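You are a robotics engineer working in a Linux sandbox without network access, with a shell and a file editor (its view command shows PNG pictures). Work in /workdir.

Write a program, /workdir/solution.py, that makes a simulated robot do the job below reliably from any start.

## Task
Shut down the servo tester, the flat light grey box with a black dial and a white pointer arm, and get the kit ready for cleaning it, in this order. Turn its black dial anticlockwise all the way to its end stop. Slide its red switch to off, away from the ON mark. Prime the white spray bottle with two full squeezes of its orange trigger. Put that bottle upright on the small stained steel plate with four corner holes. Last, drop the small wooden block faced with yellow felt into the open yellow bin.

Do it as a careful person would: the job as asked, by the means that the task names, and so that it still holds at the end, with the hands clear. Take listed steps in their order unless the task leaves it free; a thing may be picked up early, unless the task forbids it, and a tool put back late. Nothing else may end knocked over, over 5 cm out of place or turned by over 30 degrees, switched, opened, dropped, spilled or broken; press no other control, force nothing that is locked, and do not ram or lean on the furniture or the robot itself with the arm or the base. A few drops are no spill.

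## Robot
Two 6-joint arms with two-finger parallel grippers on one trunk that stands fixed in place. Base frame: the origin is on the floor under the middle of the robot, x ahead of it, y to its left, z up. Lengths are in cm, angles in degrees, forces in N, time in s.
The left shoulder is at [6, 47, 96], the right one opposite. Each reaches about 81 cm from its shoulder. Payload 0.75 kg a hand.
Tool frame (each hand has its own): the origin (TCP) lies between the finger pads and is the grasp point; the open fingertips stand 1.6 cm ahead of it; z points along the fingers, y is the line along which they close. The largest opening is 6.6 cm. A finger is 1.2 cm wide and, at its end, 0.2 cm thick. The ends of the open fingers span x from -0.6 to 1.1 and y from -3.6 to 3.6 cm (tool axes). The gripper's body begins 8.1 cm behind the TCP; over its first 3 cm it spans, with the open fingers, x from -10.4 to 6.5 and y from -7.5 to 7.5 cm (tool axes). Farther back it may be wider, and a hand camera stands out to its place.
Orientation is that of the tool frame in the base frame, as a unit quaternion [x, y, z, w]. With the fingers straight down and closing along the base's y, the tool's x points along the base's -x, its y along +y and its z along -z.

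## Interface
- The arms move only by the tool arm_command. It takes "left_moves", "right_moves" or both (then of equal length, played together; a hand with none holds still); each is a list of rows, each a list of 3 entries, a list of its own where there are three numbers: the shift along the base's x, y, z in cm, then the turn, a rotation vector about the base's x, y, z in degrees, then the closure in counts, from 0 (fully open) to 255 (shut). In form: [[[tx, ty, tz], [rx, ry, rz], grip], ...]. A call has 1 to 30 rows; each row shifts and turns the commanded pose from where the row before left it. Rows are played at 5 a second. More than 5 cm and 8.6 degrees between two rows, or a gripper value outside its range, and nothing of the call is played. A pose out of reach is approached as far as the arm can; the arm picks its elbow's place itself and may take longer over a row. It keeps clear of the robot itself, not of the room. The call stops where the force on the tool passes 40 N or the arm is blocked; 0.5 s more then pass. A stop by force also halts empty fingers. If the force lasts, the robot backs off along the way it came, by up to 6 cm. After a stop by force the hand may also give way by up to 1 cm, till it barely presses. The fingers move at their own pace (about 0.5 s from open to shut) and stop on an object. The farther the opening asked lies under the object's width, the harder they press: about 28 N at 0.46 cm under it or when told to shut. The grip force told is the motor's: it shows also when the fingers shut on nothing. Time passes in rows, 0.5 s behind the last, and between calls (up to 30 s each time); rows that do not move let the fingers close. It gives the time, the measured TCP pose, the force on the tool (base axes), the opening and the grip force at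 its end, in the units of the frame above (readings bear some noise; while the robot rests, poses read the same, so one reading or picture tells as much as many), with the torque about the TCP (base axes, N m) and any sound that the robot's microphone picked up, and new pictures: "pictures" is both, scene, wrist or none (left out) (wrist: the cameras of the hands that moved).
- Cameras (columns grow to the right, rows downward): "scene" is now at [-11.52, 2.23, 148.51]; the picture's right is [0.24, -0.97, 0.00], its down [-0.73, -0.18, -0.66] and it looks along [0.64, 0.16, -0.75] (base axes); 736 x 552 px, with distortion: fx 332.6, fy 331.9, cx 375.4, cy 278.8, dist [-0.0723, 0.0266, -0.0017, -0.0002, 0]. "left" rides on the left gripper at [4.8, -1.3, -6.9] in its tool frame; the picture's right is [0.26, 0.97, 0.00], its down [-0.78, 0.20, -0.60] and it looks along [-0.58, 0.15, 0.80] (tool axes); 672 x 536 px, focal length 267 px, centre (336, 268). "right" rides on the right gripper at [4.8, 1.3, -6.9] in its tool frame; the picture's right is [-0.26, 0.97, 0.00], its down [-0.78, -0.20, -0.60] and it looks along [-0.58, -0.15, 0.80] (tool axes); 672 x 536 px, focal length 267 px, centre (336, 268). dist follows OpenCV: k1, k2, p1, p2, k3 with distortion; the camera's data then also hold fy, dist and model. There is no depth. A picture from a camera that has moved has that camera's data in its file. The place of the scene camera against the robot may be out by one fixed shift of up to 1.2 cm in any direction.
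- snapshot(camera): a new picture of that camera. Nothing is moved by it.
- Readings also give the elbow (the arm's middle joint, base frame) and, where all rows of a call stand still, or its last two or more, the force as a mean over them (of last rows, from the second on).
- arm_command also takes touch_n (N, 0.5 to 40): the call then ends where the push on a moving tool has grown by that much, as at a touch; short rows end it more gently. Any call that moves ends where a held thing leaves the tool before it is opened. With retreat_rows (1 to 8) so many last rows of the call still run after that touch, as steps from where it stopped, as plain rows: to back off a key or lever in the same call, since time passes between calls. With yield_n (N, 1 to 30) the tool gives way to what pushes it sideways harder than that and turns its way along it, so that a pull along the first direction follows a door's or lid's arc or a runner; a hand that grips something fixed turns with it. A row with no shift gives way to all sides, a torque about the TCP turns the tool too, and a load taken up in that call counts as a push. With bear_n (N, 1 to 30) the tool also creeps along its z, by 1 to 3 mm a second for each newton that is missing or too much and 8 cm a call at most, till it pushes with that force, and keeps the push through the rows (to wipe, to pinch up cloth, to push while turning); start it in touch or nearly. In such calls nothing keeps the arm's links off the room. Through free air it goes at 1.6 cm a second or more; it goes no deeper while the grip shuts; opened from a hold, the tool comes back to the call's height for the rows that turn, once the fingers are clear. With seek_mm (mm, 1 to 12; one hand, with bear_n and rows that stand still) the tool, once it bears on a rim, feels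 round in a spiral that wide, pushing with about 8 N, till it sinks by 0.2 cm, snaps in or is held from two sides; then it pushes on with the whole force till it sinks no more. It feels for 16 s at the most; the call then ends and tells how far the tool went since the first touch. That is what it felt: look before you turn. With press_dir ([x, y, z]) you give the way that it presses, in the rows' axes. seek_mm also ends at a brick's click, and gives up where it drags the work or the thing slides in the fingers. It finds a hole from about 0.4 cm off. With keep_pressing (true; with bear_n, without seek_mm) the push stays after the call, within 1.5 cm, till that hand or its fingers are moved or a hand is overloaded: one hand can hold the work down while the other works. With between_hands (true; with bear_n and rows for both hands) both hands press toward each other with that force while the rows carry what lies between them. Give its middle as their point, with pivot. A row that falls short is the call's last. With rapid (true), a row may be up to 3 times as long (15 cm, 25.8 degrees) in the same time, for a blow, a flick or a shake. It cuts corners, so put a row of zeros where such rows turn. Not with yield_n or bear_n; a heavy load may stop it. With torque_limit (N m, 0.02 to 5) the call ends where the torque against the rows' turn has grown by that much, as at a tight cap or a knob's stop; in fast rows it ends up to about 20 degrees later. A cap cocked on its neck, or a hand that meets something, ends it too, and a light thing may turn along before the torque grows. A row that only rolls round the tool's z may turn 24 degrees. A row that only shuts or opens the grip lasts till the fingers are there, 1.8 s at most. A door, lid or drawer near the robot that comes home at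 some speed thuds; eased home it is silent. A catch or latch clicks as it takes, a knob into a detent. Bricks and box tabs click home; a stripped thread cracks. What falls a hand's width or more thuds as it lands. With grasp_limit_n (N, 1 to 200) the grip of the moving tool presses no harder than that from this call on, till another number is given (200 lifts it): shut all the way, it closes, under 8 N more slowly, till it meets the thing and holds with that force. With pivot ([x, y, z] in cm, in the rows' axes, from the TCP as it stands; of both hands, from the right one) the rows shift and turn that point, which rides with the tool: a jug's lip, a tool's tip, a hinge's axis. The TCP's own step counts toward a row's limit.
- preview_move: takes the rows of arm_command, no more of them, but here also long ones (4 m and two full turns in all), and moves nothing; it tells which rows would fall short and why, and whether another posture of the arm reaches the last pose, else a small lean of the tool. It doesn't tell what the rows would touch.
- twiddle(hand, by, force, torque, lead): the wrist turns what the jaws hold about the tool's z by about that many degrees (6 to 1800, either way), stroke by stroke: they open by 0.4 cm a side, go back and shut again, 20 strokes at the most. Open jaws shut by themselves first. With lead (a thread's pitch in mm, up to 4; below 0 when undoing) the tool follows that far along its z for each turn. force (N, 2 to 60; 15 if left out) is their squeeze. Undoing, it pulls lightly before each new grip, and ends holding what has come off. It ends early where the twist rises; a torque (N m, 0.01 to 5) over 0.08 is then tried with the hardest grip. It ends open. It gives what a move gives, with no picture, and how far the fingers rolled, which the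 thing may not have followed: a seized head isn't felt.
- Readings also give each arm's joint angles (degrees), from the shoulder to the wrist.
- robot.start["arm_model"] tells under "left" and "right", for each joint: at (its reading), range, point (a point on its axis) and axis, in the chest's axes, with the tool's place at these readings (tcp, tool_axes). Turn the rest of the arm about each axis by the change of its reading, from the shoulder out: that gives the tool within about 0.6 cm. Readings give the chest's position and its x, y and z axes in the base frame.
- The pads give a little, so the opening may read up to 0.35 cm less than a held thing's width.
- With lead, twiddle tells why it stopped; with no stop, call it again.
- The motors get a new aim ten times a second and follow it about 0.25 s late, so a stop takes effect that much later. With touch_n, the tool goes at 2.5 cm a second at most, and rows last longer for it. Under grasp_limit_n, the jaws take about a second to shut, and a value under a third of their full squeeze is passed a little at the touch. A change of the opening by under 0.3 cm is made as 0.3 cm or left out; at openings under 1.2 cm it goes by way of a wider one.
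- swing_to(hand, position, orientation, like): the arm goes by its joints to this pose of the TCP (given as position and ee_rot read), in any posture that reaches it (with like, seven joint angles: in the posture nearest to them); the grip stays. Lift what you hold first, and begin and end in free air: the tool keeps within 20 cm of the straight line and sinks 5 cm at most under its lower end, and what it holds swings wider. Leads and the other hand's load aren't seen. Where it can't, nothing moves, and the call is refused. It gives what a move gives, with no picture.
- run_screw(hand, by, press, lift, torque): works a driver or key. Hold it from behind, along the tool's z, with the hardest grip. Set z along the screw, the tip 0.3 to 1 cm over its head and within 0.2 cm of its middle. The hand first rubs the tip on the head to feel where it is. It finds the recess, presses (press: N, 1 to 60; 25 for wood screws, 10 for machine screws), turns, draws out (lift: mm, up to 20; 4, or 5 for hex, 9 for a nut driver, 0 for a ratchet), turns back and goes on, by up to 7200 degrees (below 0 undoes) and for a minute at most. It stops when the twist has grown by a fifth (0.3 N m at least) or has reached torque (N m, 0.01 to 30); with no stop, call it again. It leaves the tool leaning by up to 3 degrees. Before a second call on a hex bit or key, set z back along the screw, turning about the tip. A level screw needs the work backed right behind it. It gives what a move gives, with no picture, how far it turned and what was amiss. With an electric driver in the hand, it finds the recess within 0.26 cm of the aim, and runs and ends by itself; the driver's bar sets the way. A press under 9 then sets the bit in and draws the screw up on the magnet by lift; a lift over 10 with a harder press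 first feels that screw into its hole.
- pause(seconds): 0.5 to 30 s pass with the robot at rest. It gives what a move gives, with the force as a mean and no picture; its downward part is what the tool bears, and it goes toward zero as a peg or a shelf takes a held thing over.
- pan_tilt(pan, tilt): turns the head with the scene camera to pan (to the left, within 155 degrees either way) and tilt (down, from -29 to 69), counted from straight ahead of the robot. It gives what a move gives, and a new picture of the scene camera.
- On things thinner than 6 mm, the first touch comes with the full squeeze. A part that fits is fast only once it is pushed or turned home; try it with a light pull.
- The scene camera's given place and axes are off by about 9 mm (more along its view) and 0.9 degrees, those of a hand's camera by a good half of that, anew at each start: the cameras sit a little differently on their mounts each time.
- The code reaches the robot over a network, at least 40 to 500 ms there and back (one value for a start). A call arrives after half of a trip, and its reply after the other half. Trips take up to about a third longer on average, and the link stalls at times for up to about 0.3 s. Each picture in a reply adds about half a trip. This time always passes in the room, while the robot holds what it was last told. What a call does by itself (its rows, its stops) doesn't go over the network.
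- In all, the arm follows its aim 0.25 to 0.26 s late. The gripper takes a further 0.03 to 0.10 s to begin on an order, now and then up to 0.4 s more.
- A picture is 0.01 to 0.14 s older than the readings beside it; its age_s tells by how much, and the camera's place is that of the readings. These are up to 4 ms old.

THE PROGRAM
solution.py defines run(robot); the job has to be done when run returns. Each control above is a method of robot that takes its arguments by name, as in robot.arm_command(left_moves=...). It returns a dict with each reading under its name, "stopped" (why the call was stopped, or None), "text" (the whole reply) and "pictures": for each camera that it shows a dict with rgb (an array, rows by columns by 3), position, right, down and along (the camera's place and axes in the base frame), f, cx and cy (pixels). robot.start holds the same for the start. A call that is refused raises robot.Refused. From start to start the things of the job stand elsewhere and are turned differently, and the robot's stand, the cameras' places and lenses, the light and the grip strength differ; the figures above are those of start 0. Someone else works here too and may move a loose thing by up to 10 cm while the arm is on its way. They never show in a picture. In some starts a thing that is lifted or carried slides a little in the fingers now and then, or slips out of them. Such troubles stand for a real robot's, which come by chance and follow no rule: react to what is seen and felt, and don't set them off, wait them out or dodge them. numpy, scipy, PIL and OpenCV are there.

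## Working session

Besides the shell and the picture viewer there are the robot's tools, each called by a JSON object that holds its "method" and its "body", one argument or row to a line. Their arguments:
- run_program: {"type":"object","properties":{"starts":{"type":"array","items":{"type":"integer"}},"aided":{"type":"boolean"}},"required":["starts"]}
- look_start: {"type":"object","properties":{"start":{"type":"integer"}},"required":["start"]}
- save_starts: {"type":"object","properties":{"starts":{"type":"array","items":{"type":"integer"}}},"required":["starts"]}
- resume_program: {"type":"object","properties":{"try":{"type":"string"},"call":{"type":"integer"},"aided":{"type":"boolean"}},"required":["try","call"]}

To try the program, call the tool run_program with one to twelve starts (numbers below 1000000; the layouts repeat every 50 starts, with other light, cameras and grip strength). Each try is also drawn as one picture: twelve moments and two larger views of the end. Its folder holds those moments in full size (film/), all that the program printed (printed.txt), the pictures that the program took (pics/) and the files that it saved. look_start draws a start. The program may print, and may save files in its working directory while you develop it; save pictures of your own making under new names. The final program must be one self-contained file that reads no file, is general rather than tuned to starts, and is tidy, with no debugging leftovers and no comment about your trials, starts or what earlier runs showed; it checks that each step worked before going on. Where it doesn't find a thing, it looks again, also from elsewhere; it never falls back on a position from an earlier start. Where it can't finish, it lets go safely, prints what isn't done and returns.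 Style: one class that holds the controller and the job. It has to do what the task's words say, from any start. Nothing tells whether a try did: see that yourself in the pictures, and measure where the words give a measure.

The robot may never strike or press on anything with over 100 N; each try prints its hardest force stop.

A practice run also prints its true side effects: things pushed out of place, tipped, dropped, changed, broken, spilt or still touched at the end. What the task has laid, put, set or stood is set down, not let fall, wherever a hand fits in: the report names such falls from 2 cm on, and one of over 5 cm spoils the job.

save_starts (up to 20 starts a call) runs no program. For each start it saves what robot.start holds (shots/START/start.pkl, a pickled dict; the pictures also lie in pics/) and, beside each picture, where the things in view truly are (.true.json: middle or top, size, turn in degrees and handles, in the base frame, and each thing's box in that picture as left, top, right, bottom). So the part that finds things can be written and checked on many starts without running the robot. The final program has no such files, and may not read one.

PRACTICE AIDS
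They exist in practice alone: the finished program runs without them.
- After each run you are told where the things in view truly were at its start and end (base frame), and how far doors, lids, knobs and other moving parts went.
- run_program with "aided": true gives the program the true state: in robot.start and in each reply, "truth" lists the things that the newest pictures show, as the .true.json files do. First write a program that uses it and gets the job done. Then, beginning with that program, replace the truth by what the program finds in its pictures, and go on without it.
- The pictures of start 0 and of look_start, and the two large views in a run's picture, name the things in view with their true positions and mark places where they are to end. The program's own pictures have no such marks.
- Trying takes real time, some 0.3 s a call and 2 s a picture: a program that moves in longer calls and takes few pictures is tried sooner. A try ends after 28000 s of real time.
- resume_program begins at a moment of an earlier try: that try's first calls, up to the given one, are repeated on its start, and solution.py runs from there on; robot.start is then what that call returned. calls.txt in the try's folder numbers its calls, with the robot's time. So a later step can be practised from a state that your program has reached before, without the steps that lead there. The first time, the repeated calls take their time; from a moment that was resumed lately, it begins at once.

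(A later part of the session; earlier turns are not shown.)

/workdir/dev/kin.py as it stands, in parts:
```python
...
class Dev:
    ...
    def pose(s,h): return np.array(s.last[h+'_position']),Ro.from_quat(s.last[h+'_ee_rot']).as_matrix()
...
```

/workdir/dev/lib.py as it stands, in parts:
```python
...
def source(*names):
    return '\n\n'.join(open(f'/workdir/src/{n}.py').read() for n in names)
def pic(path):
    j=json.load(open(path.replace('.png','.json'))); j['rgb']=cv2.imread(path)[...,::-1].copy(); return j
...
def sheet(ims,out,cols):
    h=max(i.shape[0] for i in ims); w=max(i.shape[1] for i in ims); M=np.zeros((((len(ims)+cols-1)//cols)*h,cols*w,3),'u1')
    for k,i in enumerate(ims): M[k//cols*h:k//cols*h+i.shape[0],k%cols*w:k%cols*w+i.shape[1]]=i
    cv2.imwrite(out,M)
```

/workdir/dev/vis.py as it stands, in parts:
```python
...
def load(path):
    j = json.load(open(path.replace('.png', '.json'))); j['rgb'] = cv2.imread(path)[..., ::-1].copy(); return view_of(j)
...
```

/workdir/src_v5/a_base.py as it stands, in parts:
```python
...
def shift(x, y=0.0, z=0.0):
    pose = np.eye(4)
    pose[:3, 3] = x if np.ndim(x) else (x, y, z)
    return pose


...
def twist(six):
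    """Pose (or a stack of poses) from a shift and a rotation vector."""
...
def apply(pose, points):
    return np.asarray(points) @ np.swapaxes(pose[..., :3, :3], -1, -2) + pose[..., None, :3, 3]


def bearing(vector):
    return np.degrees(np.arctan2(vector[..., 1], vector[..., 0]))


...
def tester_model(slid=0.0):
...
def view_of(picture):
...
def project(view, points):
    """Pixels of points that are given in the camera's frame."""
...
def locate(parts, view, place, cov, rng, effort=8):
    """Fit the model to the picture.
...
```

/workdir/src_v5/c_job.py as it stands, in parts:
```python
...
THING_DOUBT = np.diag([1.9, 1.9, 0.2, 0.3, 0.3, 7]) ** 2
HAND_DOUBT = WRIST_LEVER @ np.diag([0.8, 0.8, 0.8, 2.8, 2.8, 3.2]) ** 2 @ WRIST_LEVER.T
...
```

View /workdir/m.png

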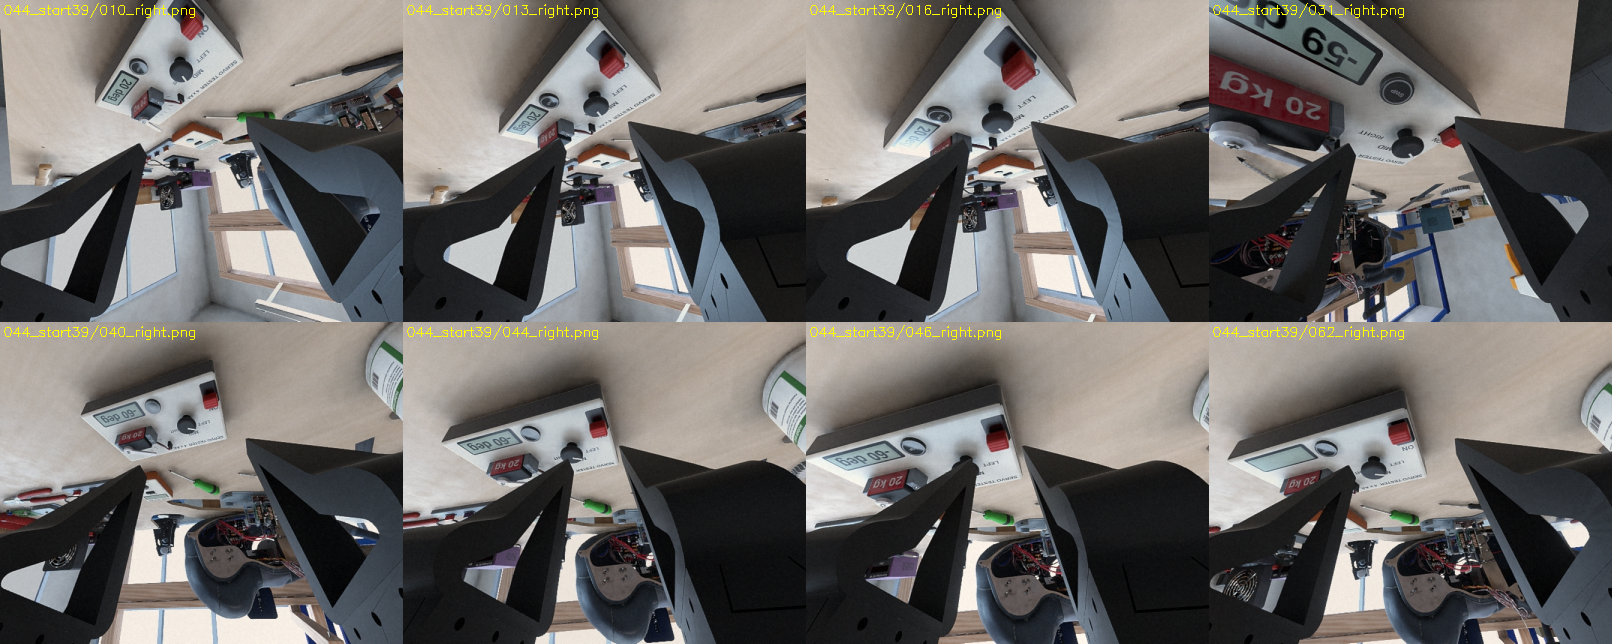

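View /workdir/runs/044_start39/pics/031_right.png

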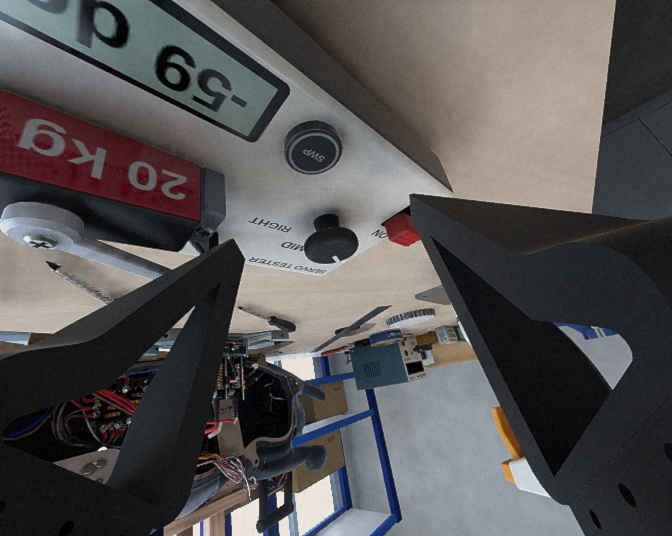

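```bash
cd /workdir && cat src/a_base.py | sed -n 1,330p
```

```text
"""Shut down the servo tester and get the cleaning kit ready.

Things are found by fitting the outlines of simple solid models to the pictures: first in the
scene picture, then more finely, again and again, with the camera of the hand that works on them.
Lengths are in cm, angles in degrees, poses are 4 x 4 matrices in the base frame.
"""
from contextlib import suppress
from itertools import islice, pairwise, product
from types import SimpleNamespace as Record

import cv2
import numpy as np
from numpy.linalg import inv, norm
from scipy.linalg import block_diag
from scipy.spatial import ConvexHull
from scipy.spatial.transform import Rotation

# ---------------------------------------------------------------- poses


def shift(x, y=0.0, z=0.0):
    pose = np.eye(4)
    pose[:3, 3] = x if np.ndim(x) else (x, y, z)
    return pose


def turn(axis, degrees):
    """Pose (or a stack of poses) turned about an axis."""
    i, j = {'x': (1, 2), 'y': (2, 0), 'z': (0, 1)}[axis]
    c, s = np.cos(np.radians(degrees)), np.sin(np.radians(degrees))
    pose = np.tile(np.eye(4), np.shape(degrees) + (1, 1))
    pose[..., i, i], pose[..., i, j], pose[..., j, i], pose[..., j, j] = c, -s, s, c
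    return pose


def twist(six):
    """Pose (or a stack of poses) from a shift and a rotation vector."""
    six = np.asarray(six, float)
    pose = np.tile(np.eye(4), six.shape[:-1] + (1, 1))
    pose[..., :3, :3] = Rotation.from_rotvec(np.radians(six[..., 3:])).as_matrix()
    pose[..., :3, 3] = six[..., :3]
    return pose


def about(point, pose):
    return shift(point) @ pose @ shift(-np.asarray(point))


def step_between(a, b):
    """Shift and rotation vector, in base axes, that lead from pose a to pose b."""
    spin = Rotation.from_matrix(b[:3, :3] @ a[:3, :3].T).as_rotvec(degrees=True)
    return b[:3, 3] - a[:3, 3], spin


def between(a, b, share):
    """The pose (or poses) at that share of the straight way from a to b."""
    pose = twist(np.multiply.outer(share, np.concatenate(step_between(a, b))))
    pose[..., :3, :3] = pose[..., :3, :3] @ a[:3, :3]
    pose[..., :3, 3] += a[:3, 3]
    return pose


def straight(poses, pace):
    """Poses along straight lines through the given ones, at most pace cm or twice as many degrees apart."""
    path = [poses[0]]
    for a, b in pairwise(poses):
        move, spin = step_between(a, b)
        count = int(max(norm(move), norm(spin) / 2) / pace) + 1
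        path.extend(between(a, b, np.arange(1, count + 1) / count))


def apply(pose, points):
    return np.asarray(points) @ np.swapaxes(pose[..., :3, :3], -1, -2) + pose[..., None, :3, 3]


def bearing(vector):
    return np.degrees(np.arctan2(vector[..., 1], vector[..., 0]))


def wrap(degrees, period=360):
    return (degrees + period / 2) % period - period / 2


def tool_pose(position, heading, lean):
    """Fingers closing level, pointing down and raised by lean toward the heading."""
    return shift(position) @ turn('z', heading) @ turn('y', 180 - lean)


# ---------------------------------------------------------------- models

BENCH_Z = 90.0

# How a material differs from what lies round it (or from another one), as weights on log red, green and blue.
# Any other material shows by contrast of whatever kind.
CONTRAST = {'black': (-0.6, -0.6, -0.6), 'panel': (-6, 0, 6.5), 'red': (1.6, -1.6, 0),
            'orange': (1.6, 0, -1.6), 'yellow': (0, 2, -2.3), ('wood', 'felt'): (6, -6, 0)}

# Each material's colour against the bench's (brightness, red over green, green over blue), with its spread.
COLOUR_AXES = np.array([[1 / 3, 1, 0], [1 / 3, -1, 1], [1 / 3, 0, -1]], np.float32)
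COLOURS = {'bench': ((-0.1, 0, 0), (0.3, 0.04, 0.05)),
           'panel': ((0.05, -0.06, -0.06), (0.2, 0.04, 0.04)),
           'black': ((-1.2, -0.03, -0.08), (0.5, 0.1, 0.1)),
           'red': ((-0.65, 0.65, -0.1), (0.4, 0.25, 0.15)),
           'white': ((-0.2, -0.04, -0.03), (0.25, 0.04, 0.05)),
           'orange': ((-0.75, 0.4, 0.7), (0.45, 0.15, 0.3)),
           'steel': ((-0.32, -0.05, -0.08), (0.15, 0.04, 0.04)),
           'wood': ((-0.55, 0.19, 0.17), (0.25, 0.06, 0.08)),
           'felt': ((-0.8, 0.03, 0.32), (0.3, 0.06, 0.13)),
           'yellow': ((-0.8, 0.17, 1.05), (0.4, 0.1, 0.35))}


def solid(points, material):
    hull = ConvexHull(np.asarray(points, float))
    return Record(points=hull.points[hull.vertices], material=material, area=hull.area,
                  planes=np.unique(hull.equations.round(5), axis=0))


def slab(x, y, z, material, radius=0.0):
    """Box over the given ranges, its upright edges rounded by radius."""
    angles = np.radians(np.arange(11.25, 360, 22.5))
    ring = [[np.where(v > 0, high - radius, low + radius) + 1.02 * radius * v
             for v, (low, high) in ((np.cos(a), x), (np.sin(a), y))] for a in angles]
    return solid([(*point, level) for point in ring for level in z], material)


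def lathe(x, y, rings, material, power=2.0):
    """Upright round body; a ring is (z, radius) or (z, half length, half width)."""
    angles = np.radians(np.arange(0, 360, 15))
    c, s = (np.sign(v) * abs(v) ** (2 / power) for v in (np.cos(angles), np.sin(angles)))
    return solid(np.vstack([np.c_[x + r[1] * c, y + r[-1] * s, np.full(len(c), r[0])]
                            for r in rings]), material)


def prism(profile, half_width, material):
    return solid([(x, y, z) for x, z in profile for y in (-half_width, half_width)], material)


DIAL = np.array([-0.6, 3.9, 4.65])
SWITCH_ON = np.array([-2.4, 7.4, 4.32])
SWITCH_TRAVEL = 1.0


def tester_model(slid=0.0):
    x, y, z = SWITCH_ON - (slid, 0, 0)
    knob = [(DIAL[2] + 0.55 * np.sin(a), 1.2 * np.cos(a))
            for a in np.radians([-70, -40, -15, 15, 40, 70])]
    return [slab((-5, 5), (-8.5, 8.5), (0, 3.05), 'black', 0.3),
            slab((-4.95, 4.95), (-8.45, 8.45), (3, 3.2), 'panel', 0.3),
            slab((-4.58, -2.64), (-6.84, -0.77), (3.1, 3.33), 'black', 0.08),
            lathe(-3.5, 0.78, [(3.1, 0.88), (3.54, 0.88)], 'black'),
            slab((-4.18, -1.62), (6.68, 8.33), (3.1, 3.31), 'black', 0.15),
            slab((-1.13, 0.74), (-5.68, -1.02), (3.1, 5.3), 'black'),
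            lathe(*DIAL[:2], [(3.1, 0.52), (DIAL[2], 0.52)], 'black'),
            lathe(*DIAL[:2], knob, 'black'),
            slab((x - 0.57, x + 0.57), (y - 0.75, y + 0.75), (3.2, z), 'red', 0.15)]


def bottle_model():
    """Origin under the neck, x toward the nozzle."""
    body = [(0, 3.8, 2.25), (0.5, 4.16, 2.6), (7.92, 4.16, 2.6), (8.77, 3.93, 2.46), (13.79, 1.38, 1.47)]
    tail = [(-3.95, 18.59), (-3.44, 18.13), (-1.67, 19.24), (-2.31, 22.2), (-3.14, 21.47)]
    head = [(-1.67, 19.24), (0.99, 19.44), (4.34, 20.52), (4.34, 22.24), (4.17, 22.5), (-2.31, 22.2)]
    return [lathe(0, 0, body, 'white', 2.3),
            lathe(0, 0, [(12, 1.41), (16.36, 1.41)], 'white'),
            prism(tail, 1.08, 'white'),
            prism(head, 1.08, 'white'),
            lathe(0, 0, [(18, 1.0), (19.5, 1.0)], 'orange'),
            lathe(0, 0, [(16.36, 1.6), (18.13, 1.6)], 'orange'),
            slab((4.24, 5.76), (-0.7, 0.7), (20.85, 22.25), 'orange'),
            prism([(3.19, 20.3), (3.97, 20.3), (4.65, 17.68), (4.06, 17.68)], 0.58, 'orange'),
            prism([(3.94, 15.69), (4.35, 15.69), (4.65, 17.68), (4.06, 17.68)], 0.58, 'orange')]


def plate_model():
    holes = [lathe(x, y, [(0.3, 0.38), (0.51, 0.38)], 'black') for x in (-5.9, 5.9) for y in (-3.5, 3.5)]
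    return [slab((-7.35, 7.35), (-4.85, 4.85), (0, 0.5), 'steel', 1.2)] + holes


def block_model(roll=0):
    """Lying on its felt or, rolled about its length, on another side."""
    felt = slab((-3.42, 3.42), (-2.12, 2.12), (0, 2.2), 'felt', 0.1).points
    wood = np.vstack([slab((-3.5, 3.5), (-2.25, 2.25), (2.2, 3.4), 'wood', 0.35).points,
                      slab((-3.2, 3.2), (-1.95, 1.95), (3.6, 3.7), 'wood', 0.2).points])
    lie = shift(0, 0, 2.25 if roll % 180 else 1.85) @ turn('x', roll) @ shift(0, 0, -1.85)
    return [solid(apply(lie, felt), 'felt'), solid(apply(lie, wood), 'wood')]


def bin_model():
    return [solid(np.vstack([slab((-5.5, 5.5), (-3.4, 3.4), (0, 1), 'yellow', 1).points,
                             slab((-5.6, 5.6), (-3.6, 3.6), (4, 5.2), 'yellow', 1).points]), 'yellow')]


def finger_model(gap):
    """Both fingers in the tool frame; their roots only hide things."""
    sections = ((1.6, (-0.2, 0.77), (0.01, 0.16)), (-3.8, (-2.1, 1.83), (0.52, 2.58)))
    blades = [solid([(x, side * (gap / 2 + y), z) for z, xs, ys in sections for x in xs for y in ys],
                    'finger') for side in (-1, 1)]
    roots = [slab((-2.2, 2), sorted(side * (gap / 2 + y) for y in (0.4, 4.2)), (-8, -3.3), None)
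             for side in (-1, 1)]
    return blades + roots


# ---------------------------------------------------------------- pictures


def view_of(picture):
    pose = shift(np.array(picture['position'], float))
    axes = np.array([picture['right'], picture['down'], picture['along']]).T
    pose[:3, :3] = Rotation.from_matrix(axes).as_matrix()
    smooth = cv2.GaussianBlur(picture['rgb'].astype(np.float32), (0, 0), 0.7)
    hidden = np.ones(smooth.shape[:2], np.uint8)
    hidden[4:-4, 4:-4] = 0
    return Record(log=np.log(smooth + 15), hidden=hidden, pose=pose,
                  focus=np.array([picture['f'], picture.get('fy', picture['f'])]),
                  centre=np.array([picture['cx'], picture['cy']]),
                  dist=np.array(picture.get('dist', np.zeros(5)), float))


def project(view, points):
    """Pixels of points that are given in the camera's frame."""
    depth = np.maximum(points[..., 2], 0.5)
    x, y = points[..., 0] / depth, points[..., 1] / depth
    if view.dist.any():
        k1, k2, p1, p2, k3 = view.dist
        r = np.minimum(x * x + y * y, 3)
        x, y = x * k + 2 * p1 * x * y + p2 * (r + 2 * x * x), y * k + p1 * (r + 2 * y * y) + 2 * p2 * x * y
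    return np.stack([x, y], -1) * view.focus + view.centre


def sample(image, pixels):
    grid = np.atleast_2d(pixels[..., 0]).astype(np.float32), np.atleast_2d(pixels[..., 1]).astype(np.float32)
    values = cv2.remap(image, *grid, cv2.INTER_LINEAR, borderMode=cv2.BORDER_REPLICATE)
    return values.reshape(pixels.shape[:-1] + image.shape[2:])


def hide(view, parts, placed, rim):
    """Mark what the parts cover as not to be used; placed is their pose in the camera's frame."""
    for part in parts:
        hull = cv2.convexHull(project(view, apply(placed, part.points)).astype(np.int32))
        cv2.fillConvexPoly(view.hidden, hull, 1)
        cv2.polylines(view.hidden, [hull], True, 1, 2 * rim)


def first_hit(parts, eye, targets):
    """Number of the part that the ray from the eye through each target meets first, or -1."""
    depth = np.full((len(parts) + 1, len(targets)), 1e9)
    for i, part in enumerate(parts):
        slope = (targets - eye) @ part.planes[:, :3].T
        meet = -(part.planes[:, :3] @ eye + part.planes[:, 3]) / np.where(abs(slope) < 1e-9, 1e-9, slope)
        near, far = np.where(slope < 0, meet, 0).max(1), np.where(slope >= 0, meet, np.inf).min(1)
        depth[i + 1] = np.where(near < far, near, np.inf)
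    return depth.argmin(0) - 1


def outline(parts, view, placed, count):
    """Points on the model's visible edges, their outward directions in the picture and their contrasts."""
    edges = [np.zeros((1, 9))]
    for i, part in enumerate(parts):
        corners = apply(placed, part.points)
        if part.material and corners[:, 2].min() > 0.6:
            pixels = project(view, corners)
            a = cv2.convexHull(pixels.astype(np.float32), returnPoints=False).ravel()
            b = np.roll(a, -1)
            edges.append(np.c_[part.points[a], part.points[b], pixels[b] - pixels[a], np.full(len(a), i)])
    edges = np.vstack(edges)
    size = np.array(view.hidden.shape[::-1])
    lengths = norm(edges[:, 6:8], axis=1) + 1e-9
    ends = np.cumsum(lengths)
    along = np.arange(0.5, ends[-1], 1.5)
    k = np.searchsorted(ends, along)
    share = ((ends[k] - along) / lengths[k])[:, None]
    points = edges[k, :3] * share + edges[k, 3:6] * (1 - share)
    chosen = np.flatnonzero((abs(project(view, apply(placed, points)) - size / 2) < size / 2).all(1))
    chosen = chosen[::len(chosen) // count + 1]
    k, points = k[chosen], points[chosen]
    normals = edges[k][:, [7, 6]] * [1, -1] / lengths[k, None]
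    owner = edges[k, 8].astype(int)
    pixel = (np.c_[normals, np.zeros(len(k))] * apply(placed, points)[:, 2:] / view.focus[0]) @ placed[:3, :3]
    eye = inv(placed)[:3, 3]
    inside, outside = first_hit(parts, eye, points - 0.5 * pixel), first_hit(parts, eye, points + pixel)
    materials = np.array([part.material or '' for part in parts] + [''])
    keep = (inside == owner) & (outside < owner) & (materials[outside] != materials[owner])
    weights = np.array([[CONTRAST.get((inner, outer), CONTRAST.get(inner, (0, 0, 0))) for outer in materials]
                        for inner in materials], np.float32)
    return points[keep], normals[keep], weights[owner[keep], outside[keep]]


def edge_strength(step, weights):
    """How well the steps in log colour, inside minus outside, suit the contrasts: -1 to 1."""
    plain = 0.6 * abs(step).sum(-1) + 3 * abs(step[..., 0] - step[..., 2])
    return np.tanh(1.5 * np.where(weights.any(-1), (step * weights).sum(-1), plain))


def find_edges(view, pixels, normals, weights, reach):
    """Distance to the likeliest edge along each normal, and its strength."""
    offsets = np.arange(-reach - 2, reach + 3.0)
    profile = sample(view.log, pixels[:, None] + offsets[:, None] * normals[:, None])
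    response = edge_strength(0.1 * (profile[:, :-2] - profile[:, 2:]), weights[:, None])
    before, peak, after, offsets = response[:, :-2], response[:, 1:-1], response[:, 2:], offsets[2:-2]
    strength = np.where((peak >= before) & (peak > after), np.tanh(10 * peak.clip(0)), 0)
    best = np.arange(len(pixels)), (strength * np.exp(-(offsets / reach) ** 2)).argmax(1)
    bend = np.minimum((before - 2 * peak + after)[best], -1e-7)
    return offsets[best[1]] + np.clip(0.5 * (before - after)[best] / bend, -0.5, 0.5), strength[best]


def refine(parts, view, place, cov, state, reaches):
    """Pull the model's outline onto the picture's edges, against a prior of zero mean."""
    prior, nudges = inv(cov), 0.01 * np.eye(len(cov))
    for reach in reaches:
        points, normals, weights = outline(parts, view, place(state), 500)
        pixels = project(view, apply(place(state), points))
        seen = sample(view.hidden, pixels) == 0 if len(points) else np.zeros(0, bool)
        if seen.sum() < 15:
            return Record(state=state, cov=cov, score=0.0, seen=0.0)
        points, normals, weights, pixels = points[seen], normals[seen], weights[seen], pixels[seen]
        miss, strength = find_edges(view, pixels, normals, weights, reach)
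        slope = ((project(view, apply(place(state + nudges), points)) - pixels) * normals).sum(-1).T / 0.01
        change = np.zeros(len(cov))
        for scale in np.geomspace(reach, max(reach / 4, 0.7), 4):
            weight = 0.1 * strength ** 2 / (1 + ((miss - slope @ change) / scale) ** 2) ** 2
            information = slope.T @ (slope * weight[:, None]) + prior
            change = np.linalg.solve(information, slope.T @ (weight * miss) - prior @ state)
        state = state + change
    score = np.mean(strength * np.exp(-((miss - slope @ change) / 1.5) ** 2))
    return Record(state=state, cov=inv(information), score=score, seen=seen.mean())


def locate(parts, view, place, cov, rng, effort=8):
```

```bash
cd /workdir && cat src/b_arm.py; cat dev/hook.py; cat build.sh f.sh
```

```text
# ---------------------------------------------------------------- arms

JOINT_LOW = np.array([-175, -104, 16, -175, -105, -175])
JOINT_HIGH = np.array([175, 70, 178, 175, 126, 175])
UPPER_ARM, FOREARM, HAND = np.array([6, 0, 30]), 30, 20
OPEN_GAP = 6.6
EASY_LIFT = 12


def shoulder(hand):
    return np.array([6, -47 * hand.side, 96])


def links(hand, joints):
    """Poses of the elbow and of the tool. Like the functions below, it also takes stacks."""
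    swing, lift, bend, roll, pitch, spin = np.moveaxis(joints, -1, 0)
    s = hand.side
    elbow = shift(shoulder(hand)) @ turn('z', s * swing) @ turn('y', lift) @ shift(UPPER_ARM)
    wrist = elbow @ turn('y', bend - 90) @ shift(FOREARM) @ turn('x', s * roll) @ turn('y', pitch)
    return elbow, wrist @ turn('x', s * spin) @ shift(HAND) @ turn('y', 90)


def solve(hand, pose, flip):
    """Joint angles for a tool pose, with the wrist pitched to the side that flip (1 or -1) gives.

    A pose out of reach gives the stretched arm.
    """
    wrist = pose[..., :3, 3] - HAND * pose[..., :3, 2] - shoulder(hand)
    span, upper = norm(wrist, axis=-1), norm(UPPER_ARM)
    rise = np.degrees(np.arcsin(wrist[..., 2] / span))
    above, below = (np.degrees(np.arccos(np.clip((a * a + span * span - b * b) / (2 * a * span), -1, 1)))
                    for a, b in ((upper, FOREARM), (FOREARM, upper)))
    lift = bearing(UPPER_ARM[::2]) - rise - above
    m = turn('y', rise - below) @ turn('z', -bearing(wrist)) @ pose @ turn('y', -90)
    pitch = flip * np.degrees(np.arccos(np.clip(m[..., 0, 0], -1, 1)))
    roll, spin = bearing(flip * m[..., [2, 1], 0] * [-1, 1]), bearing(flip * m[..., 0, [2, 1]])
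    s = hand.side
    return np.stack([s * bearing(wrist), lift, 90 - rise + below - lift, s * roll, pitch, s * spin], -1)


def wrist_radius(joints):
    lift, slope = np.radians(joints[..., 1]), np.radians(joints[..., 1] + joints[..., 2])
    return UPPER_ARM[0] * np.cos(lift) + UPPER_ARM[2] * np.sin(lift) + FOREARM * np.sin(slope)


def joint_room(joints):
    """Degrees that are left to the nearest end of a joint, or to the stretched elbow."""
    return np.minimum(joints - JOINT_LOW, JOINT_HIGH - joints).min(-1)


def strain(joints):
    """How near the posture is to the end of a joint or of the reach, or to a singularity: 1 is too near."""
    return np.max([(30 - joint_room(joints)) / 23, (80 - joints[..., 2]) / 37, (30 - abs(joints[..., 4])) / 22,
                   (20 - wrist_radius(joints)) / 12], axis=0).clip(0)


def smooth(postures):
    """Whether the joints can follow this path, with no leap and none at its end."""
    return abs(np.diff(postures, axis=0)).max() < 40 and joint_room(postures[1:]).min() > 1


def leads(joints, weight):
    """How far each joint's command must lie off it to turn it back and to turn it on, with a weight (N) in hand."""
    radius = wrist_radius(joints)
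    load = weight * np.array([0, (radius + 17) / 220, 0.09, 0, 0, 0])
    sag = np.array([0, 0.032 * (radius - 7), 0.4, 0, 0, 0]) + load
    friction = np.array([0.17, 0.45 + 0.015 * radius, 0.42, 0.12, 0.2, 0.15]) + abs(load) / 4
    return -sag - friction, -sag + friction


def spare_shoulder(hand, path, flip):
    """The path, bent outward so that an upper arm that has come down far does not have to rise again.

    With a heavy load it would take a torque that is read as a force and stops the arm.
    """
    joints = solve(hand, path, flip)
    lowest = np.maximum.accumulate(joints[:, 1])
    spared = np.c_[joints[:, 0], np.where(lowest > EASY_LIFT, lowest, joints[:, 1]), joints[:, 2:]]
    wrist, elbow = path[:, :3, 3] - HAND * path[:, :3, 2], links(hand, spared)[0][:, :3, 3]
    level = np.sqrt((FOREARM ** 2 - (elbow - wrist)[:, 2] ** 2).clip(0))
    outward = turn('z', hand.side * joints[:, 0])[:, :3, 0]
    bent = path.copy()
    bent[:, :3, 3] += outward * (level + ((elbow - wrist) * outward).sum(1))[:, None]
    return bent


# Balls (x, y, z, radius) in the tool frame that cover the gripper and, last, its open fingers.
GRIPPER_BALLS = np.array(
    [(x, y, -9.3, 1.9) for x in (-1.1, 1.1) for y in (-5.9, -3, 0, 3, 5.9)]
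    + [(4.6, 0, -8.6, 2.3), (-5, 0, -11, 2.8), (-8, 0, -11, 2.8), (0, 0, -14, 4), (0, 0, -19, 4.2)]
    + [(0, side * y, z, r) for side in (-1, 1) for y, z, r in ((5, -5.5, 2.3), (4.4, -2.2, 1.6), (3.5, 0.7, 1))])
FINGER_BALLS = 6


def arm_balls(hand, joints):
    """Balls that cover forearm, gripper and fingers, in this order."""
    elbow, tool = links(hand, joints)
    forearm = np.linspace(elbow[..., :3, 3], tool[..., :3, 3] - HAND * tool[..., :3, 2], 6, endpoint=False, axis=-2)
    centres = np.concatenate([forearm, apply(tool, GRIPPER_BALLS[:, :3])], axis=-2)
    return np.insert(centres, 3, np.r_[np.full(6, 4), GRIPPER_BALLS[:, 3]], axis=-1)


def distance(balls, things):
    """Least distance between the balls (of each set, if they are stacked) and the things that are known."""
    least = np.full(balls.shape[:-1], np.inf)
    for thing in things:
        if thing.pose is not None:
            local = apply(inv(thing.pose), balls[..., :3])
            for part in thing.parts:
                least = np.minimum(least, (local @ part.planes[:, :3].T + part.planes[:, 3]).max(-1))
    return (least - balls[..., 3]).min(-1)


def height(balls):
    """Least height of the balls above the bench."""
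    return (balls[..., 2] - balls[..., 3]).min(-1) - BENCH_Z


import sys, time, json, traceback
sys.path.insert(0, '/workdir/dev')
import lib
np.set_printoptions(linewidth=200, suppress=True, precision=2)
G = globals()
ONLY = []
def tilt_of(pose): return np.degrees(np.arccos(np.clip(pose[2, 2], -1, 1)))


class Spy:
    def __init__(s, robot):
        s.r = robot; s.start = robot.start; s.Refused = robot.Refused; s.truth = {}; s.n = 0; s.note(robot.start); s.time = 0
    def note(s, r):
        for t in r.get('truth', []):
            o = s.truth.get(t['name'])
            if o and t['name'] in lib.NAMES.values() and 'centre' in t and norm(np.subtract(t['centre'], o['centre'])) > 0.8:
                print('      [%d] MOVED' % s.n, t['name'][-6:], np.round(o['centre'], 1), '>', np.round(t['centre'], 1), 'yaw', o.get('yaw'), '>', t.get('yaw'), t.get('tilt', ''))
            s.truth[t['name']] = t
        if 'left_force' in r: s.force = {h: r[h + '_force'] for h in ('left', 'right')}
        s.time = r.get('time', getattr(s, 'time', 0))
        return r
    def __getattr__(s, name):
        def f(**k):
            s.n += 1
            r = s.note(getattr(s.r, name)(**k))
            if 'heard' in r.get('text', ''): print('      [%d] heard' % s.n, r['text'].split('heard')[-1][:60].strip())
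            if r.get('stopped'): print('      [%d] STOPPED' % s.n, r['stopped'], [(r[h + '_position'], r[h + '_force'], r[h + '_joint angles']) for h in ('left', 'right') if h + '_moves' in k or k.get('hand') == h])
            return r
        return f


class DevJob(Job):
    ims = []
    def say(s, *a): print('%5.1f [%d]' % (s.robot.time, s.robot.n), *a, flush=True)
    def err(s, thing):
        if thing.pose is None: return '-'
        try: T = lib.true_pose(G, s.robot.truth, thing.name)
        except KeyError: return '(%.1f %.1f %.1f y%.0f t%.0f)' % (*thing.pose[:3, 3], bearing(thing.pose[:2, 0]), tilt_of(thing.pose))
        e = thing.pose[:3, 3] - T[:3, 3]
        return 'err(%.1f %.1f %.1f y%.0f t%.0f)' % (*e, wrap(bearing(thing.pose[:2, 0]) - bearing(T[:2, 0]), 360 if thing.name in ('bottle', 'tester') else 180), tilt_of(thing.pose))
    def attempt(s, name, step):
        if ONLY and not any(w in name for w in ONLY): return True
        def logged():
            s.say('==', name)
            r = step(); s.say('   ->', r); return r
        return super().attempt(name, logged)
    def survey(s, *needed):
        t = time.process_time()
        try: super().survey(*needed)
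        finally: s.say('survey %.1fs' % (time.process_time() - t), ' '.join('%s %.2f %s' % (t.name, t.merit, s.err(t)) for t in s.things))
    def approach(s, p, *a, **k):
        if p:
            z = p.poses[1][:3, 2]
            s.say('plan', p.thing.name, p.hand.name, 'flip', p.flip, 'cost %.2f' % p.cost, 'heading %.0f lean %.0f' % (bearing(-p.poses[1][:2, 0] + z[:2]), 180 - tilt_of(p.poses[1])), p.start.round(), 'goal', p.stations[-1][:2, 3].round() if len(p.stations) else '')
        return super().approach(p, *a, **k)
    def lift(s, hand, level):
        super().lift(hand, level); s.say('  lifted %.1f' % (hand.load.thing.pose[2, 3] - hand.load.height), 'gap', hand.gap)
    def make_room(s, *a):
        t = time.process_time(); r = super().make_room(*a)
        if r or time.process_time() - t > 3: s.say('ROOM', r, '%.0fs' % (time.process_time() - t))
        return r
    def settle(s, hand, goal, *a):
        try: super().settle(hand, goal, *a)
        except RuntimeError:
            want = solve(hand, goal @ inv(hand.skew), np.sign(hand.joints[4]))
            s.say('  SETTLE miss', step_between(hand.pose @ hand.skew, goal)[0], 'q', hand.joints, 'dq', want - hand.joints, 'lead', hand.lead, 'F', s.robot.force[hand.name]); raise
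    def look(s, hand, thing, *a, **k):
        try: return super().look(hand, thing, *a, **k)
        finally:
            f, parts, view, place = LAST
            s.say('  look', thing.name, 'score %.2f seen %.2f' % (f.score, f.seen), s.err(thing), 'd', f.state[[0, 1, 2, 5]], 'skew', np.concatenate(step_between(np.eye(4), hand.skew)).round(1), 'mount', step_between(hand.given_mount, hand.mount)[0])
            s.keep(thing.name)
    def keep(s, name):
        f, parts, view, place = LAST
        s.ims.append(lib.label(lib.draw(G, parts, view, place(f.state) if not hasattr(f, 'placed') else f.placed, 300, 25), '%d %s %.2f' % (s.robot.n, name, f.score)))
    def see_at_hand(s, hand, thing, *a):
        r = super().see_at_hand(hand, thing, *a); f = LAST[0]; s.say('  load score %.2f seen %.2f' % (f.score, f.seen), f.state.round(1), s.bot() if thing is s.bottle else ''); s.keep('load'); return r
    def bot(s):
        b, t = s.robot.truth.get(lib.NAMES['bottle']), s.robot.truth.get(lib.NAMES['bottle'] + ' trigger')
        return 'true %s yaw %s tilt %s' % (np.round(b['centre'], 1), b.get('yaw'), b.get('tilt')) if b else ''
    def close_in(s, plan):
        super().close_in(plan); m, r = step_between(plan.hand.pose @ plan.hand.skew, plan.thing.pose @ plan.grasp); s.say('  closed in, miss', m, r.round(1), s.bot() if plan.thing is s.bottle else '')
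    def pinch(s, hand, *a):
        try: super().pinch(hand, *a)
        finally: s.say('  pinch gap', hand.gap)
    def move(s, hand, *goals, **k):
        r = super().move(hand, *goals, **k)
        if k.get('openings'): s.say('  squeeze gap', hand.gap, 'miss', (inv(goals[-1]) @ hand.pose @ hand.skew)[:3, 3].round(1), s.bot())
        if hand.load and k.get('pace') != 0.5: s.say('  carried, miss', *step_between(goals[-1], hand.pose @ hand.skew), 'q', hand.joints[1:3], 'F', s.robot.force[hand.name])
        if k.get('pace') in (0.3, 0.5): s.say('  slow move miss', step_between(hand.pose @ hand.skew, goals[-1])[0], 'gap', hand.gap)
        return r


def _wrap(name):
    f = G[name]
    def g(*a, **k):
        r = f(*a, **k); print('        ', name, r); return r
    G[name] = g
for _n in ('dial_mark', 'switch_travel', 'bin_filled'): _wrap(_n)
_locate = locate
LAST = None
def locate(parts, view, place, cov, rng, effort=8):
    f = _locate(parts, view, place, cov, rng, effort)
    f.placed = place(f.state)
    v = Record(**vars(view))
    G['LAST'] = (f, parts, v, place)
    return f


def run(robot):
    job = DevJob(Spy(robot))
    try: job.run()
    except Exception: traceback.print_exc(file=sys.stdout); raise
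    finally:
        if job.ims: lib.sheet(job.ims, 'looks.png', 6)
        print('cpu %.0f s' % time.process_time())
#!/bin/bash
cd /workdir
python - "$@" <<'PY'
import sys
r=lambda n:open(f'/workdir/src/{n}.py').read()
s=r('a_base')+'\n\n'+r('b_arm')+'\n\n'+r('c_job')+'\n'+r('d_steps')
if sys.argv[1:2]==['dev']:
    h=open('/workdir/dev/hook.py').read().replace('ONLY = []','ONLY = %r'%sys.argv[2:])
    s+=h+"\n\n_print=print\n_log=open('log.txt','w')\ndef print(*a,**k):\n    k.pop('flush',None); k.pop('file',None); _print(*a,file=_log,flush=True,**k)\n    if str(a[0]).startswith(('Setback','Not done','All done')): _print(*a)\n"
open('/workdir/solution.py','w').write(s); compile(s,'s','exec'); print(len(s.splitlines()),'lines')
PY
#!/bin/bash
sed -e 's/err//g; s/score //; s/ mount.*//; s/  */ /g; s/\[ /[/g' runs/$1/log.txt
```

```bash
cd /workdir && cat dev/lib.py | head -80; ls shots | tr '\n' ' '; python3 - <<'E'
import json,glob
for s in (0,1,2,3,4,5):
    for f in sorted(glob.glob(f'shots/{s}/pics/*scene.true.json')):
        d=json.load(open(f))
        d=d if isinstance(d,list) else d.get('things',d)
        for t in d:
            if 'servo' in t['name']: print(s,t)
E
```

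```text
import sys,json,pickle,glob,os,time
import numpy as np, cv2
np.set_printoptions(linewidth=200,suppress=True,precision=2)
def source(*names):
    return '\n\n'.join(open(f'/workdir/src/{n}.py').read() for n in names)
def pic(path):
    j=json.load(open(path.replace('.png','.json'))); j['rgb']=cv2.imread(path)[...,::-1].copy(); return j
def truth(s):
    th={}
    for c in ['left','right','scene']:
        for t in json.load(open(f'/workdir/shots/{s}/pics/000_{c}.true.json'))['things']: th[t['name']]=t
    return th
NAMES=dict(tester='servo tester',bottle='flux remover bottle',plate='steel plate',block='felt block',bin='parts bin')
def true_pose(G,th,name):
    shift,turn=G['shift'],G['turn']
    if name=='tester' and 'servo tester' not in th:
        c=th['servo dial']['centre']; return shift(c[0]+.6,c[1]-3.9,90)
    t=th[NAMES[name]]; T=shift(t['centre'][0],t['centre'][1],90)
    if name=='tester': return T@turn('z',t['yaw']+90)
    if name=='bottle': return T@turn('z',t['yaw']+180)@shift(-.8)
    return T@turn('z',t['yaw'])
def draw(G,parts,view,placed,size=300,pad=10):
    P,N,W=G['outline'](parts,view,placed,700); uv=G['project'](view,G['apply'](placed,P)); h,w=view.log.shape[:2]
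    uv=uv[(uv>0).all(1)&(uv<[w,h]).all(1)]
    rgb=(np.exp(view.log)-15).clip(0,255); rgb[view.hidden>0]=rgb[view.hidden>0]*[1,1,.5]+[0,0,60]; rgb=rgb.astype('u1')
    if len(uv)<2: uv=np.array([[0,0],[w,h]])
    l,t=np.maximum(uv.min(0)-pad,0).astype(int); r,b=np.minimum(uv.max(0)+pad,[w,h]).astype(int); S=size/max(r-l,b-t)
    im=cv2.resize(rgb[t:b,l:r,::-1],None,fx=S,fy=S,interpolation=cv2.INTER_CUBIC)
    for p in uv: cv2.circle(im,tuple(((p-[l,t]+.5)*S).astype(int).tolist()),0,(0,255,0),-1)
    return im
def label(im,text):
    cv2.putText(im,text,(2,12),0,.42,(0,0,0),3); cv2.putText(im,text,(2,12),0,.42,(0,255,255),1); return im
def sheet(ims,out,cols):
    h=max(i.shape[0] for i in ims); w=max(i.shape[1] for i in ims); M=np.zeros((((len(ims)+cols-1)//cols)*h,cols*w,3),'u1')
    for k,i in enumerate(ims): M[k//cols*h:k//cols*h+i.shape[0],k%cols*w:k%cols*w+i.shape[1]]=i
    cv2.imwrite(out,M)
0 1 10 100 101 102 103 104 105 106 107 108 109 11 110 111 112 113 114 115 116 117 118 119 12 120 121 122 123 124 125 126 127 128 129 13 14 15 150 151 152 153 154 155 156 157 158 159 16 17 18 19 2 20 21 22 23 24 25 26 27 28 29 3 4 5 6 7 8 9 0 {'name': 'servo dial', 'centre': [47.4, -26.1, 94.3], 'handles': [[47.4, -26.1, 94.6]], 'moves': 'turns', 'axis': [0.0, 0.0, -1.0], 'pivot': [47.4, -26.1, 93.2], 'now': 80.0, 'shut_open': [0.0, 120.0], 'box': [559, 260, 570, 270]}
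0 {'name': 'servo tester switch', 'centre': [45.6, -22.6, 93.8], 'handles': [[45.6, -22.6, 93.9]], 'moves': 'slides', 'axis': [1.0, 0.0, 0.0], 'now': 1.0, 'shut_open': [0.0, 1.0], 'box': [544, 266, 553, 274]}
0 {'name': 'servo tester', 'centre': [48.0, -30.0, 92.7], 'size': [17.0, 10.0, 5.4], 'yaw': -90.0, 'tilt': 0, 'foot_top_z': [90.0, 95.4], 'box': [537, 249, 621, 301]}
0 {'name': 'servo horn', 'centre': [48.6, -34.8, 95.8], 'moves': 'turns', 'axis': [0.0, 0.0, -1.0], 'pivot': [47.8, -34.5, 95.4], 'now': 20.1, 'shut_open': [-70.0, 70.0], 'box': [602, 255, 610, 269]}
1 {'name': 'servo dial', 'centre': [37.4, -36.1, 94.3], 'handles': [[37.4, -36.1, 94.6]], 'moves': 'turns', 'axis': [0.0, 0.0, -1.0], 'pivot': [37.4, -36.1, 93.2], 'now': 80.0, 'shut_open': [0.0, 120.0], 'box': [515, 290, 526, 300]}
1 {'name': 'servo tester switch', 'centre': [35.6, -32.6, 93.8], 'handles': [[35.6, -32.6, 93.9]], 'moves': 'slides', 'axis': [1.0, 0.0, 0.0], 'now': 1.0, 'shut_open': [0.0, 1.0], 'box': [504, 300, 511, 306]}
1 {'name': 'servo horn', 'centre': [38.6, -44.8, 95.8], 'moves': 'turns', 'axis': [0.0, 0.0, -1.0], 'pivot': [37.8, -44.5, 95.4], 'now': 20.1, 'shut_open': [-70.0, 70.0], 'box': [554, 278, 560, 291]}
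1 {'name': 'servo tester', 'centre': [38.0, -40.0, 92.7], 'size': [17.0, 10.0, 5.4], 'yaw': -90.0, 'tilt': 0, 'foot_top_z': [90.0, 95.4], 'box': [490, 281, 577, 320]}
1 {'name': 'servo', 'centre': [55.7, 48.0, 92.0], 'size': [5.3, 2.3, 4.1], 'yaw': -96.0, 'tilt': 0, 'foot_top_z': [90.0, 94.1], 'box': [168, 247, 192, 262]}
1 {'name': 'servo', 'centre': [55.7, 55.5, 92.0], 'size': [5.3, 2.3, 4.1], 'yaw': -88.0, 'tilt': 0, 'foot_top_z': [90.0, 94.1], 'box': [140, 247, 165, 262]}
2 {'name': 'servo dial', 'centre': [52.4, -41.1, 94.3], 'handles': [[52.4, -41.1, 94.6]], 'moves': 'turns', 'axis': [0.0, 0.0, -1.0], 'pivot': [52.4, -41.1, 93.2], 'now': 80.0, 'shut_open': [0.0, 120.0], 'box': [514, 337, 524, 346]}
2 {'name': 'servo tester switch', 'centre': [50.6, -37.6, 93.8], 'handles': [[50.6, -37.6, 93.9]], 'moves': 'slides', 'axis': [1.0, 0.0, 0.0], 'now': 1.0, 'shut_open': [0.0, 1.0], 'box': [503, 346, 511, 352]}
2 {'name': 'servo tester', 'centre': [53.0, -45.0, 92.7], 'size': [17.0, 10.0, 5.4], 'yaw': -90.0, 'tilt': 0, 'foot_top_z': [90.0, 95.4], 'box': [490, 331, 574, 368]}
3 {'name': 'servo dial', 'centre': [42.4, -31.1, 94.3], 'handles': [[42.4, -31.1, 94.6]], 'moves': 'turns', 'axis': [0.0, 0.0, -1.0], 'pivot': [42.4, -31.1, 93.2], 'now': 80.0, 'shut_open': [0.0, 120.0], 'box': [581, 344, 595, 357]}
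3 {'name': 'servo tester switch', 'centre': [40.6, -27.6, 93.8], 'handles': [[40.6, -27.6, 93.9]], 'moves': 'slides', 'axis': [1.0, 0.0, 0.0], 'now': 1.0, 'shut_open': [0.0, 1.0], 'box': [565, 354, 576, 363]}
3 {'name': 'servo horn', 'centre': [43.6, -39.8, 95.8], 'moves': 'turns', 'axis': [0.0, 0.0, -1.0], 'pivot': [42.8, -39.5, 95.4], 'now': 20.1, 'shut_open': [-70.0, 70.0], 'box': [632, 333, 639, 350]}
3 {'name': 'servo tester', 'centre': [43.0, -35.0, 92.7], 'size': [17.0, 10.0, 5.4], 'yaw': -90.0, 'tilt': 0, 'foot_top_z': [90.0, 95.4], 'box': [551, 331, 662, 389]}
3 {'name': 'servo', 'centre': [60.7, 53.0, 92.0], 'size': [5.3, 2.3, 4.1], 'yaw': -96.0, 'tilt': 0, 'foot_top_z': [90.0, 94.1], 'box': [193, 262, 217, 280]}
3 {'name': 'servo', 'centre': [60.7, 60.5, 92.0], 'size': [5.3, 2.3, 4.1], 'yaw': -88.0, 'tilt': 0, 'foot_top_z': [90.0, 94.1], 'box': [165, 260, 189, 276]}
4 {'name': 'servo dial', 'centre': [37.4, -36.1, 94.3], 'handles': [[37.4, -36.1, 94.6]], 'moves': 'turns', 'axis': [0.0, 0.0, -1.0], 'pivot': [37.4, -36.1, 93.2], 'now': 80.0, 'shut_open': [0.0, 120.0], 'box': [540, 281, 553, 294]}
4 {'name': 'servo tester switch', 'centre': [35.6, -32.6, 93.8], 'handles': [[35.6, -32.6, 93.9]], 'moves': 'slides', 'axis': [1.0, 0.0, 0.0], 'now': 1.0, 'shut_open': [0.0, 1.0], 'box': [526, 293, 537, 301]}
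4 {'name': 'servo horn', 'centre': [38.6, -44.8, 95.8], 'moves': 'turns', 'axis': [0.0, 0.0, -1.0], 'pivot': [37.8, -44.5, 95.4], 'now': 20.1, 'shut_open': [-70.0, 70.0], 'box': [585, 268, 592, 284]}
4 {'name': 'servo tester', 'centre': [38.0, -40.0, 92.7], 'size': [17.0, 10.0, 5.4], 'yaw': -90.0, 'tilt': 0, 'foot_top_z': [90.0, 95.4], 'box': [511, 272, 611, 318]}
4 {'name': 'servo', 'centre': [55.7, 48.0, 92.0], 'size': [5.3, 2.3, 4.1], 'yaw': -96.0, 'tilt': 0, 'foot_top_z': [90.0, 94.1], 'box': [133, 232, 161, 250]}
4 {'name': 'servo', 'centre': [55.7, 55.5, 92.0], 'size': [5.3, 2.3, 4.1], 'yaw': -88.0, 'tilt': 0, 'foot_top_z': [90.0, 94.1], 'box': [99, 233, 129, 250]}
5 {'name': 'servo dial', 'centre': [62.4, -26.1, 94.3], 'handles': [[62.4, -26.1, 94.6]], 'moves': 'turns', 'axis': [0.0, 0.0, -1.0], 'pivot': [62.4, -26.1, 93.2], 'now': 80.0, 'shut_open': [0.0, 120.0], 'box': [505, 307, 514, 316]}
5 {'name': 'servo tester switch', 'centre': [60.6, -22.6, 93.8], 'handles': [[60.6, -22.6, 93.9]], 'moves': 'slides', 'axis': [1.0, 0.0, 0.0], 'now': 1.0, 'shut_open': [0.0, 1.0], 'box': [494, 313, 501, 319]}
```

```bash
cd /workdir && cat > dev/t_horn.py <<'E'
import sys; sys.path.insert(0,'/workdir/dev')
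import lib,glob
from lib import *
G={}; exec(source('a_base','b_arm','c_job'),G); globals().update(G)
rng=np.random.default_rng(0)
def fit(path,guess):
    view=view_of(pic(path))
    cov=block_diag(THING_DOUBT,HAND_DOUBT)
    place=lambda s: inv(view.pose@twist(s[...,6:]))@guess@twist(s[...,:6])
    f=locate(tester_model(),view,place,cov,rng,36)
    return view,place(f.state),f.score
ims=[]
for n in ('010','016','031','040','046','062'):
    view,placed,sc=fit(f'runs/044_start39/pics/{n}_right.png',shift(56.8,-33.3,90))
    cam=inv(placed)
    mount=np.eye(4); mount[:3,3]=(4.8,1.3,-6.9); mount[:3,:3]=np.array([[-.26,.97,0],[-.78,-.2,-.6],[-.58,-.15,.8]]).T
    tool=cam@inv(mount)
    z=tool[:3,2]
    print(n,'score %.2f'%sc,'tcp',tool[:3,3],'lean %.0f'%np.degrees(np.arccos(-z[2])),'heading %.0f'%bearing(z),'y',tool[:3,1])
    im=cv2.imread(f'runs/044_start39/pics/{n}_right.png')
    ang=-20 if n<'020' else 60
    for r in (0,1,2,3,4):
        for zz,c in ((5.4,(0,255,0)),(6.2,(0,0,255))):
            p=np.array([[-.2+r*np.cos(np.radians(ang)),-4.5+r*np.sin(np.radians(ang)),zz]])
            cv2.circle(im,tuple(project(view,apply(placed,p))[0].astype(int).tolist()),1,c,-1)
    ims.append(im)
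sheet(ims,'m.png',3)
E
rm -f m.png; OMP_NUM_THREADS=1 python3 dev/t_horn.py
```

```text
010 score 0.39 tcp [-3.69  7.64 15.56] lean 37 heading -33 y [ 0.51  0.86 -0.03]
016 score 0.30 tcp [-2.17  5.62  8.38] lean 34 heading -31 y [ 0.49  0.87 -0.02]
031 score 0.40 tcp [-2.32  1.93  6.5 ] lean 34 heading 62 y [-0.84  0.54  0.06]
040 score 0.49 tcp [-6.76  6.79 16.53] lean 24 heading -8 y [ 0.04  1.   -0.05]
046 score 0.36 tcp [-4.19  8.05  8.8 ] lean 23 heading 2 y [-0.02  1.    0.  ]
062 score 0.34 tcp [-5.01  8.06  9.55] lean 22 heading 1 y [0.   1.   0.01]
```

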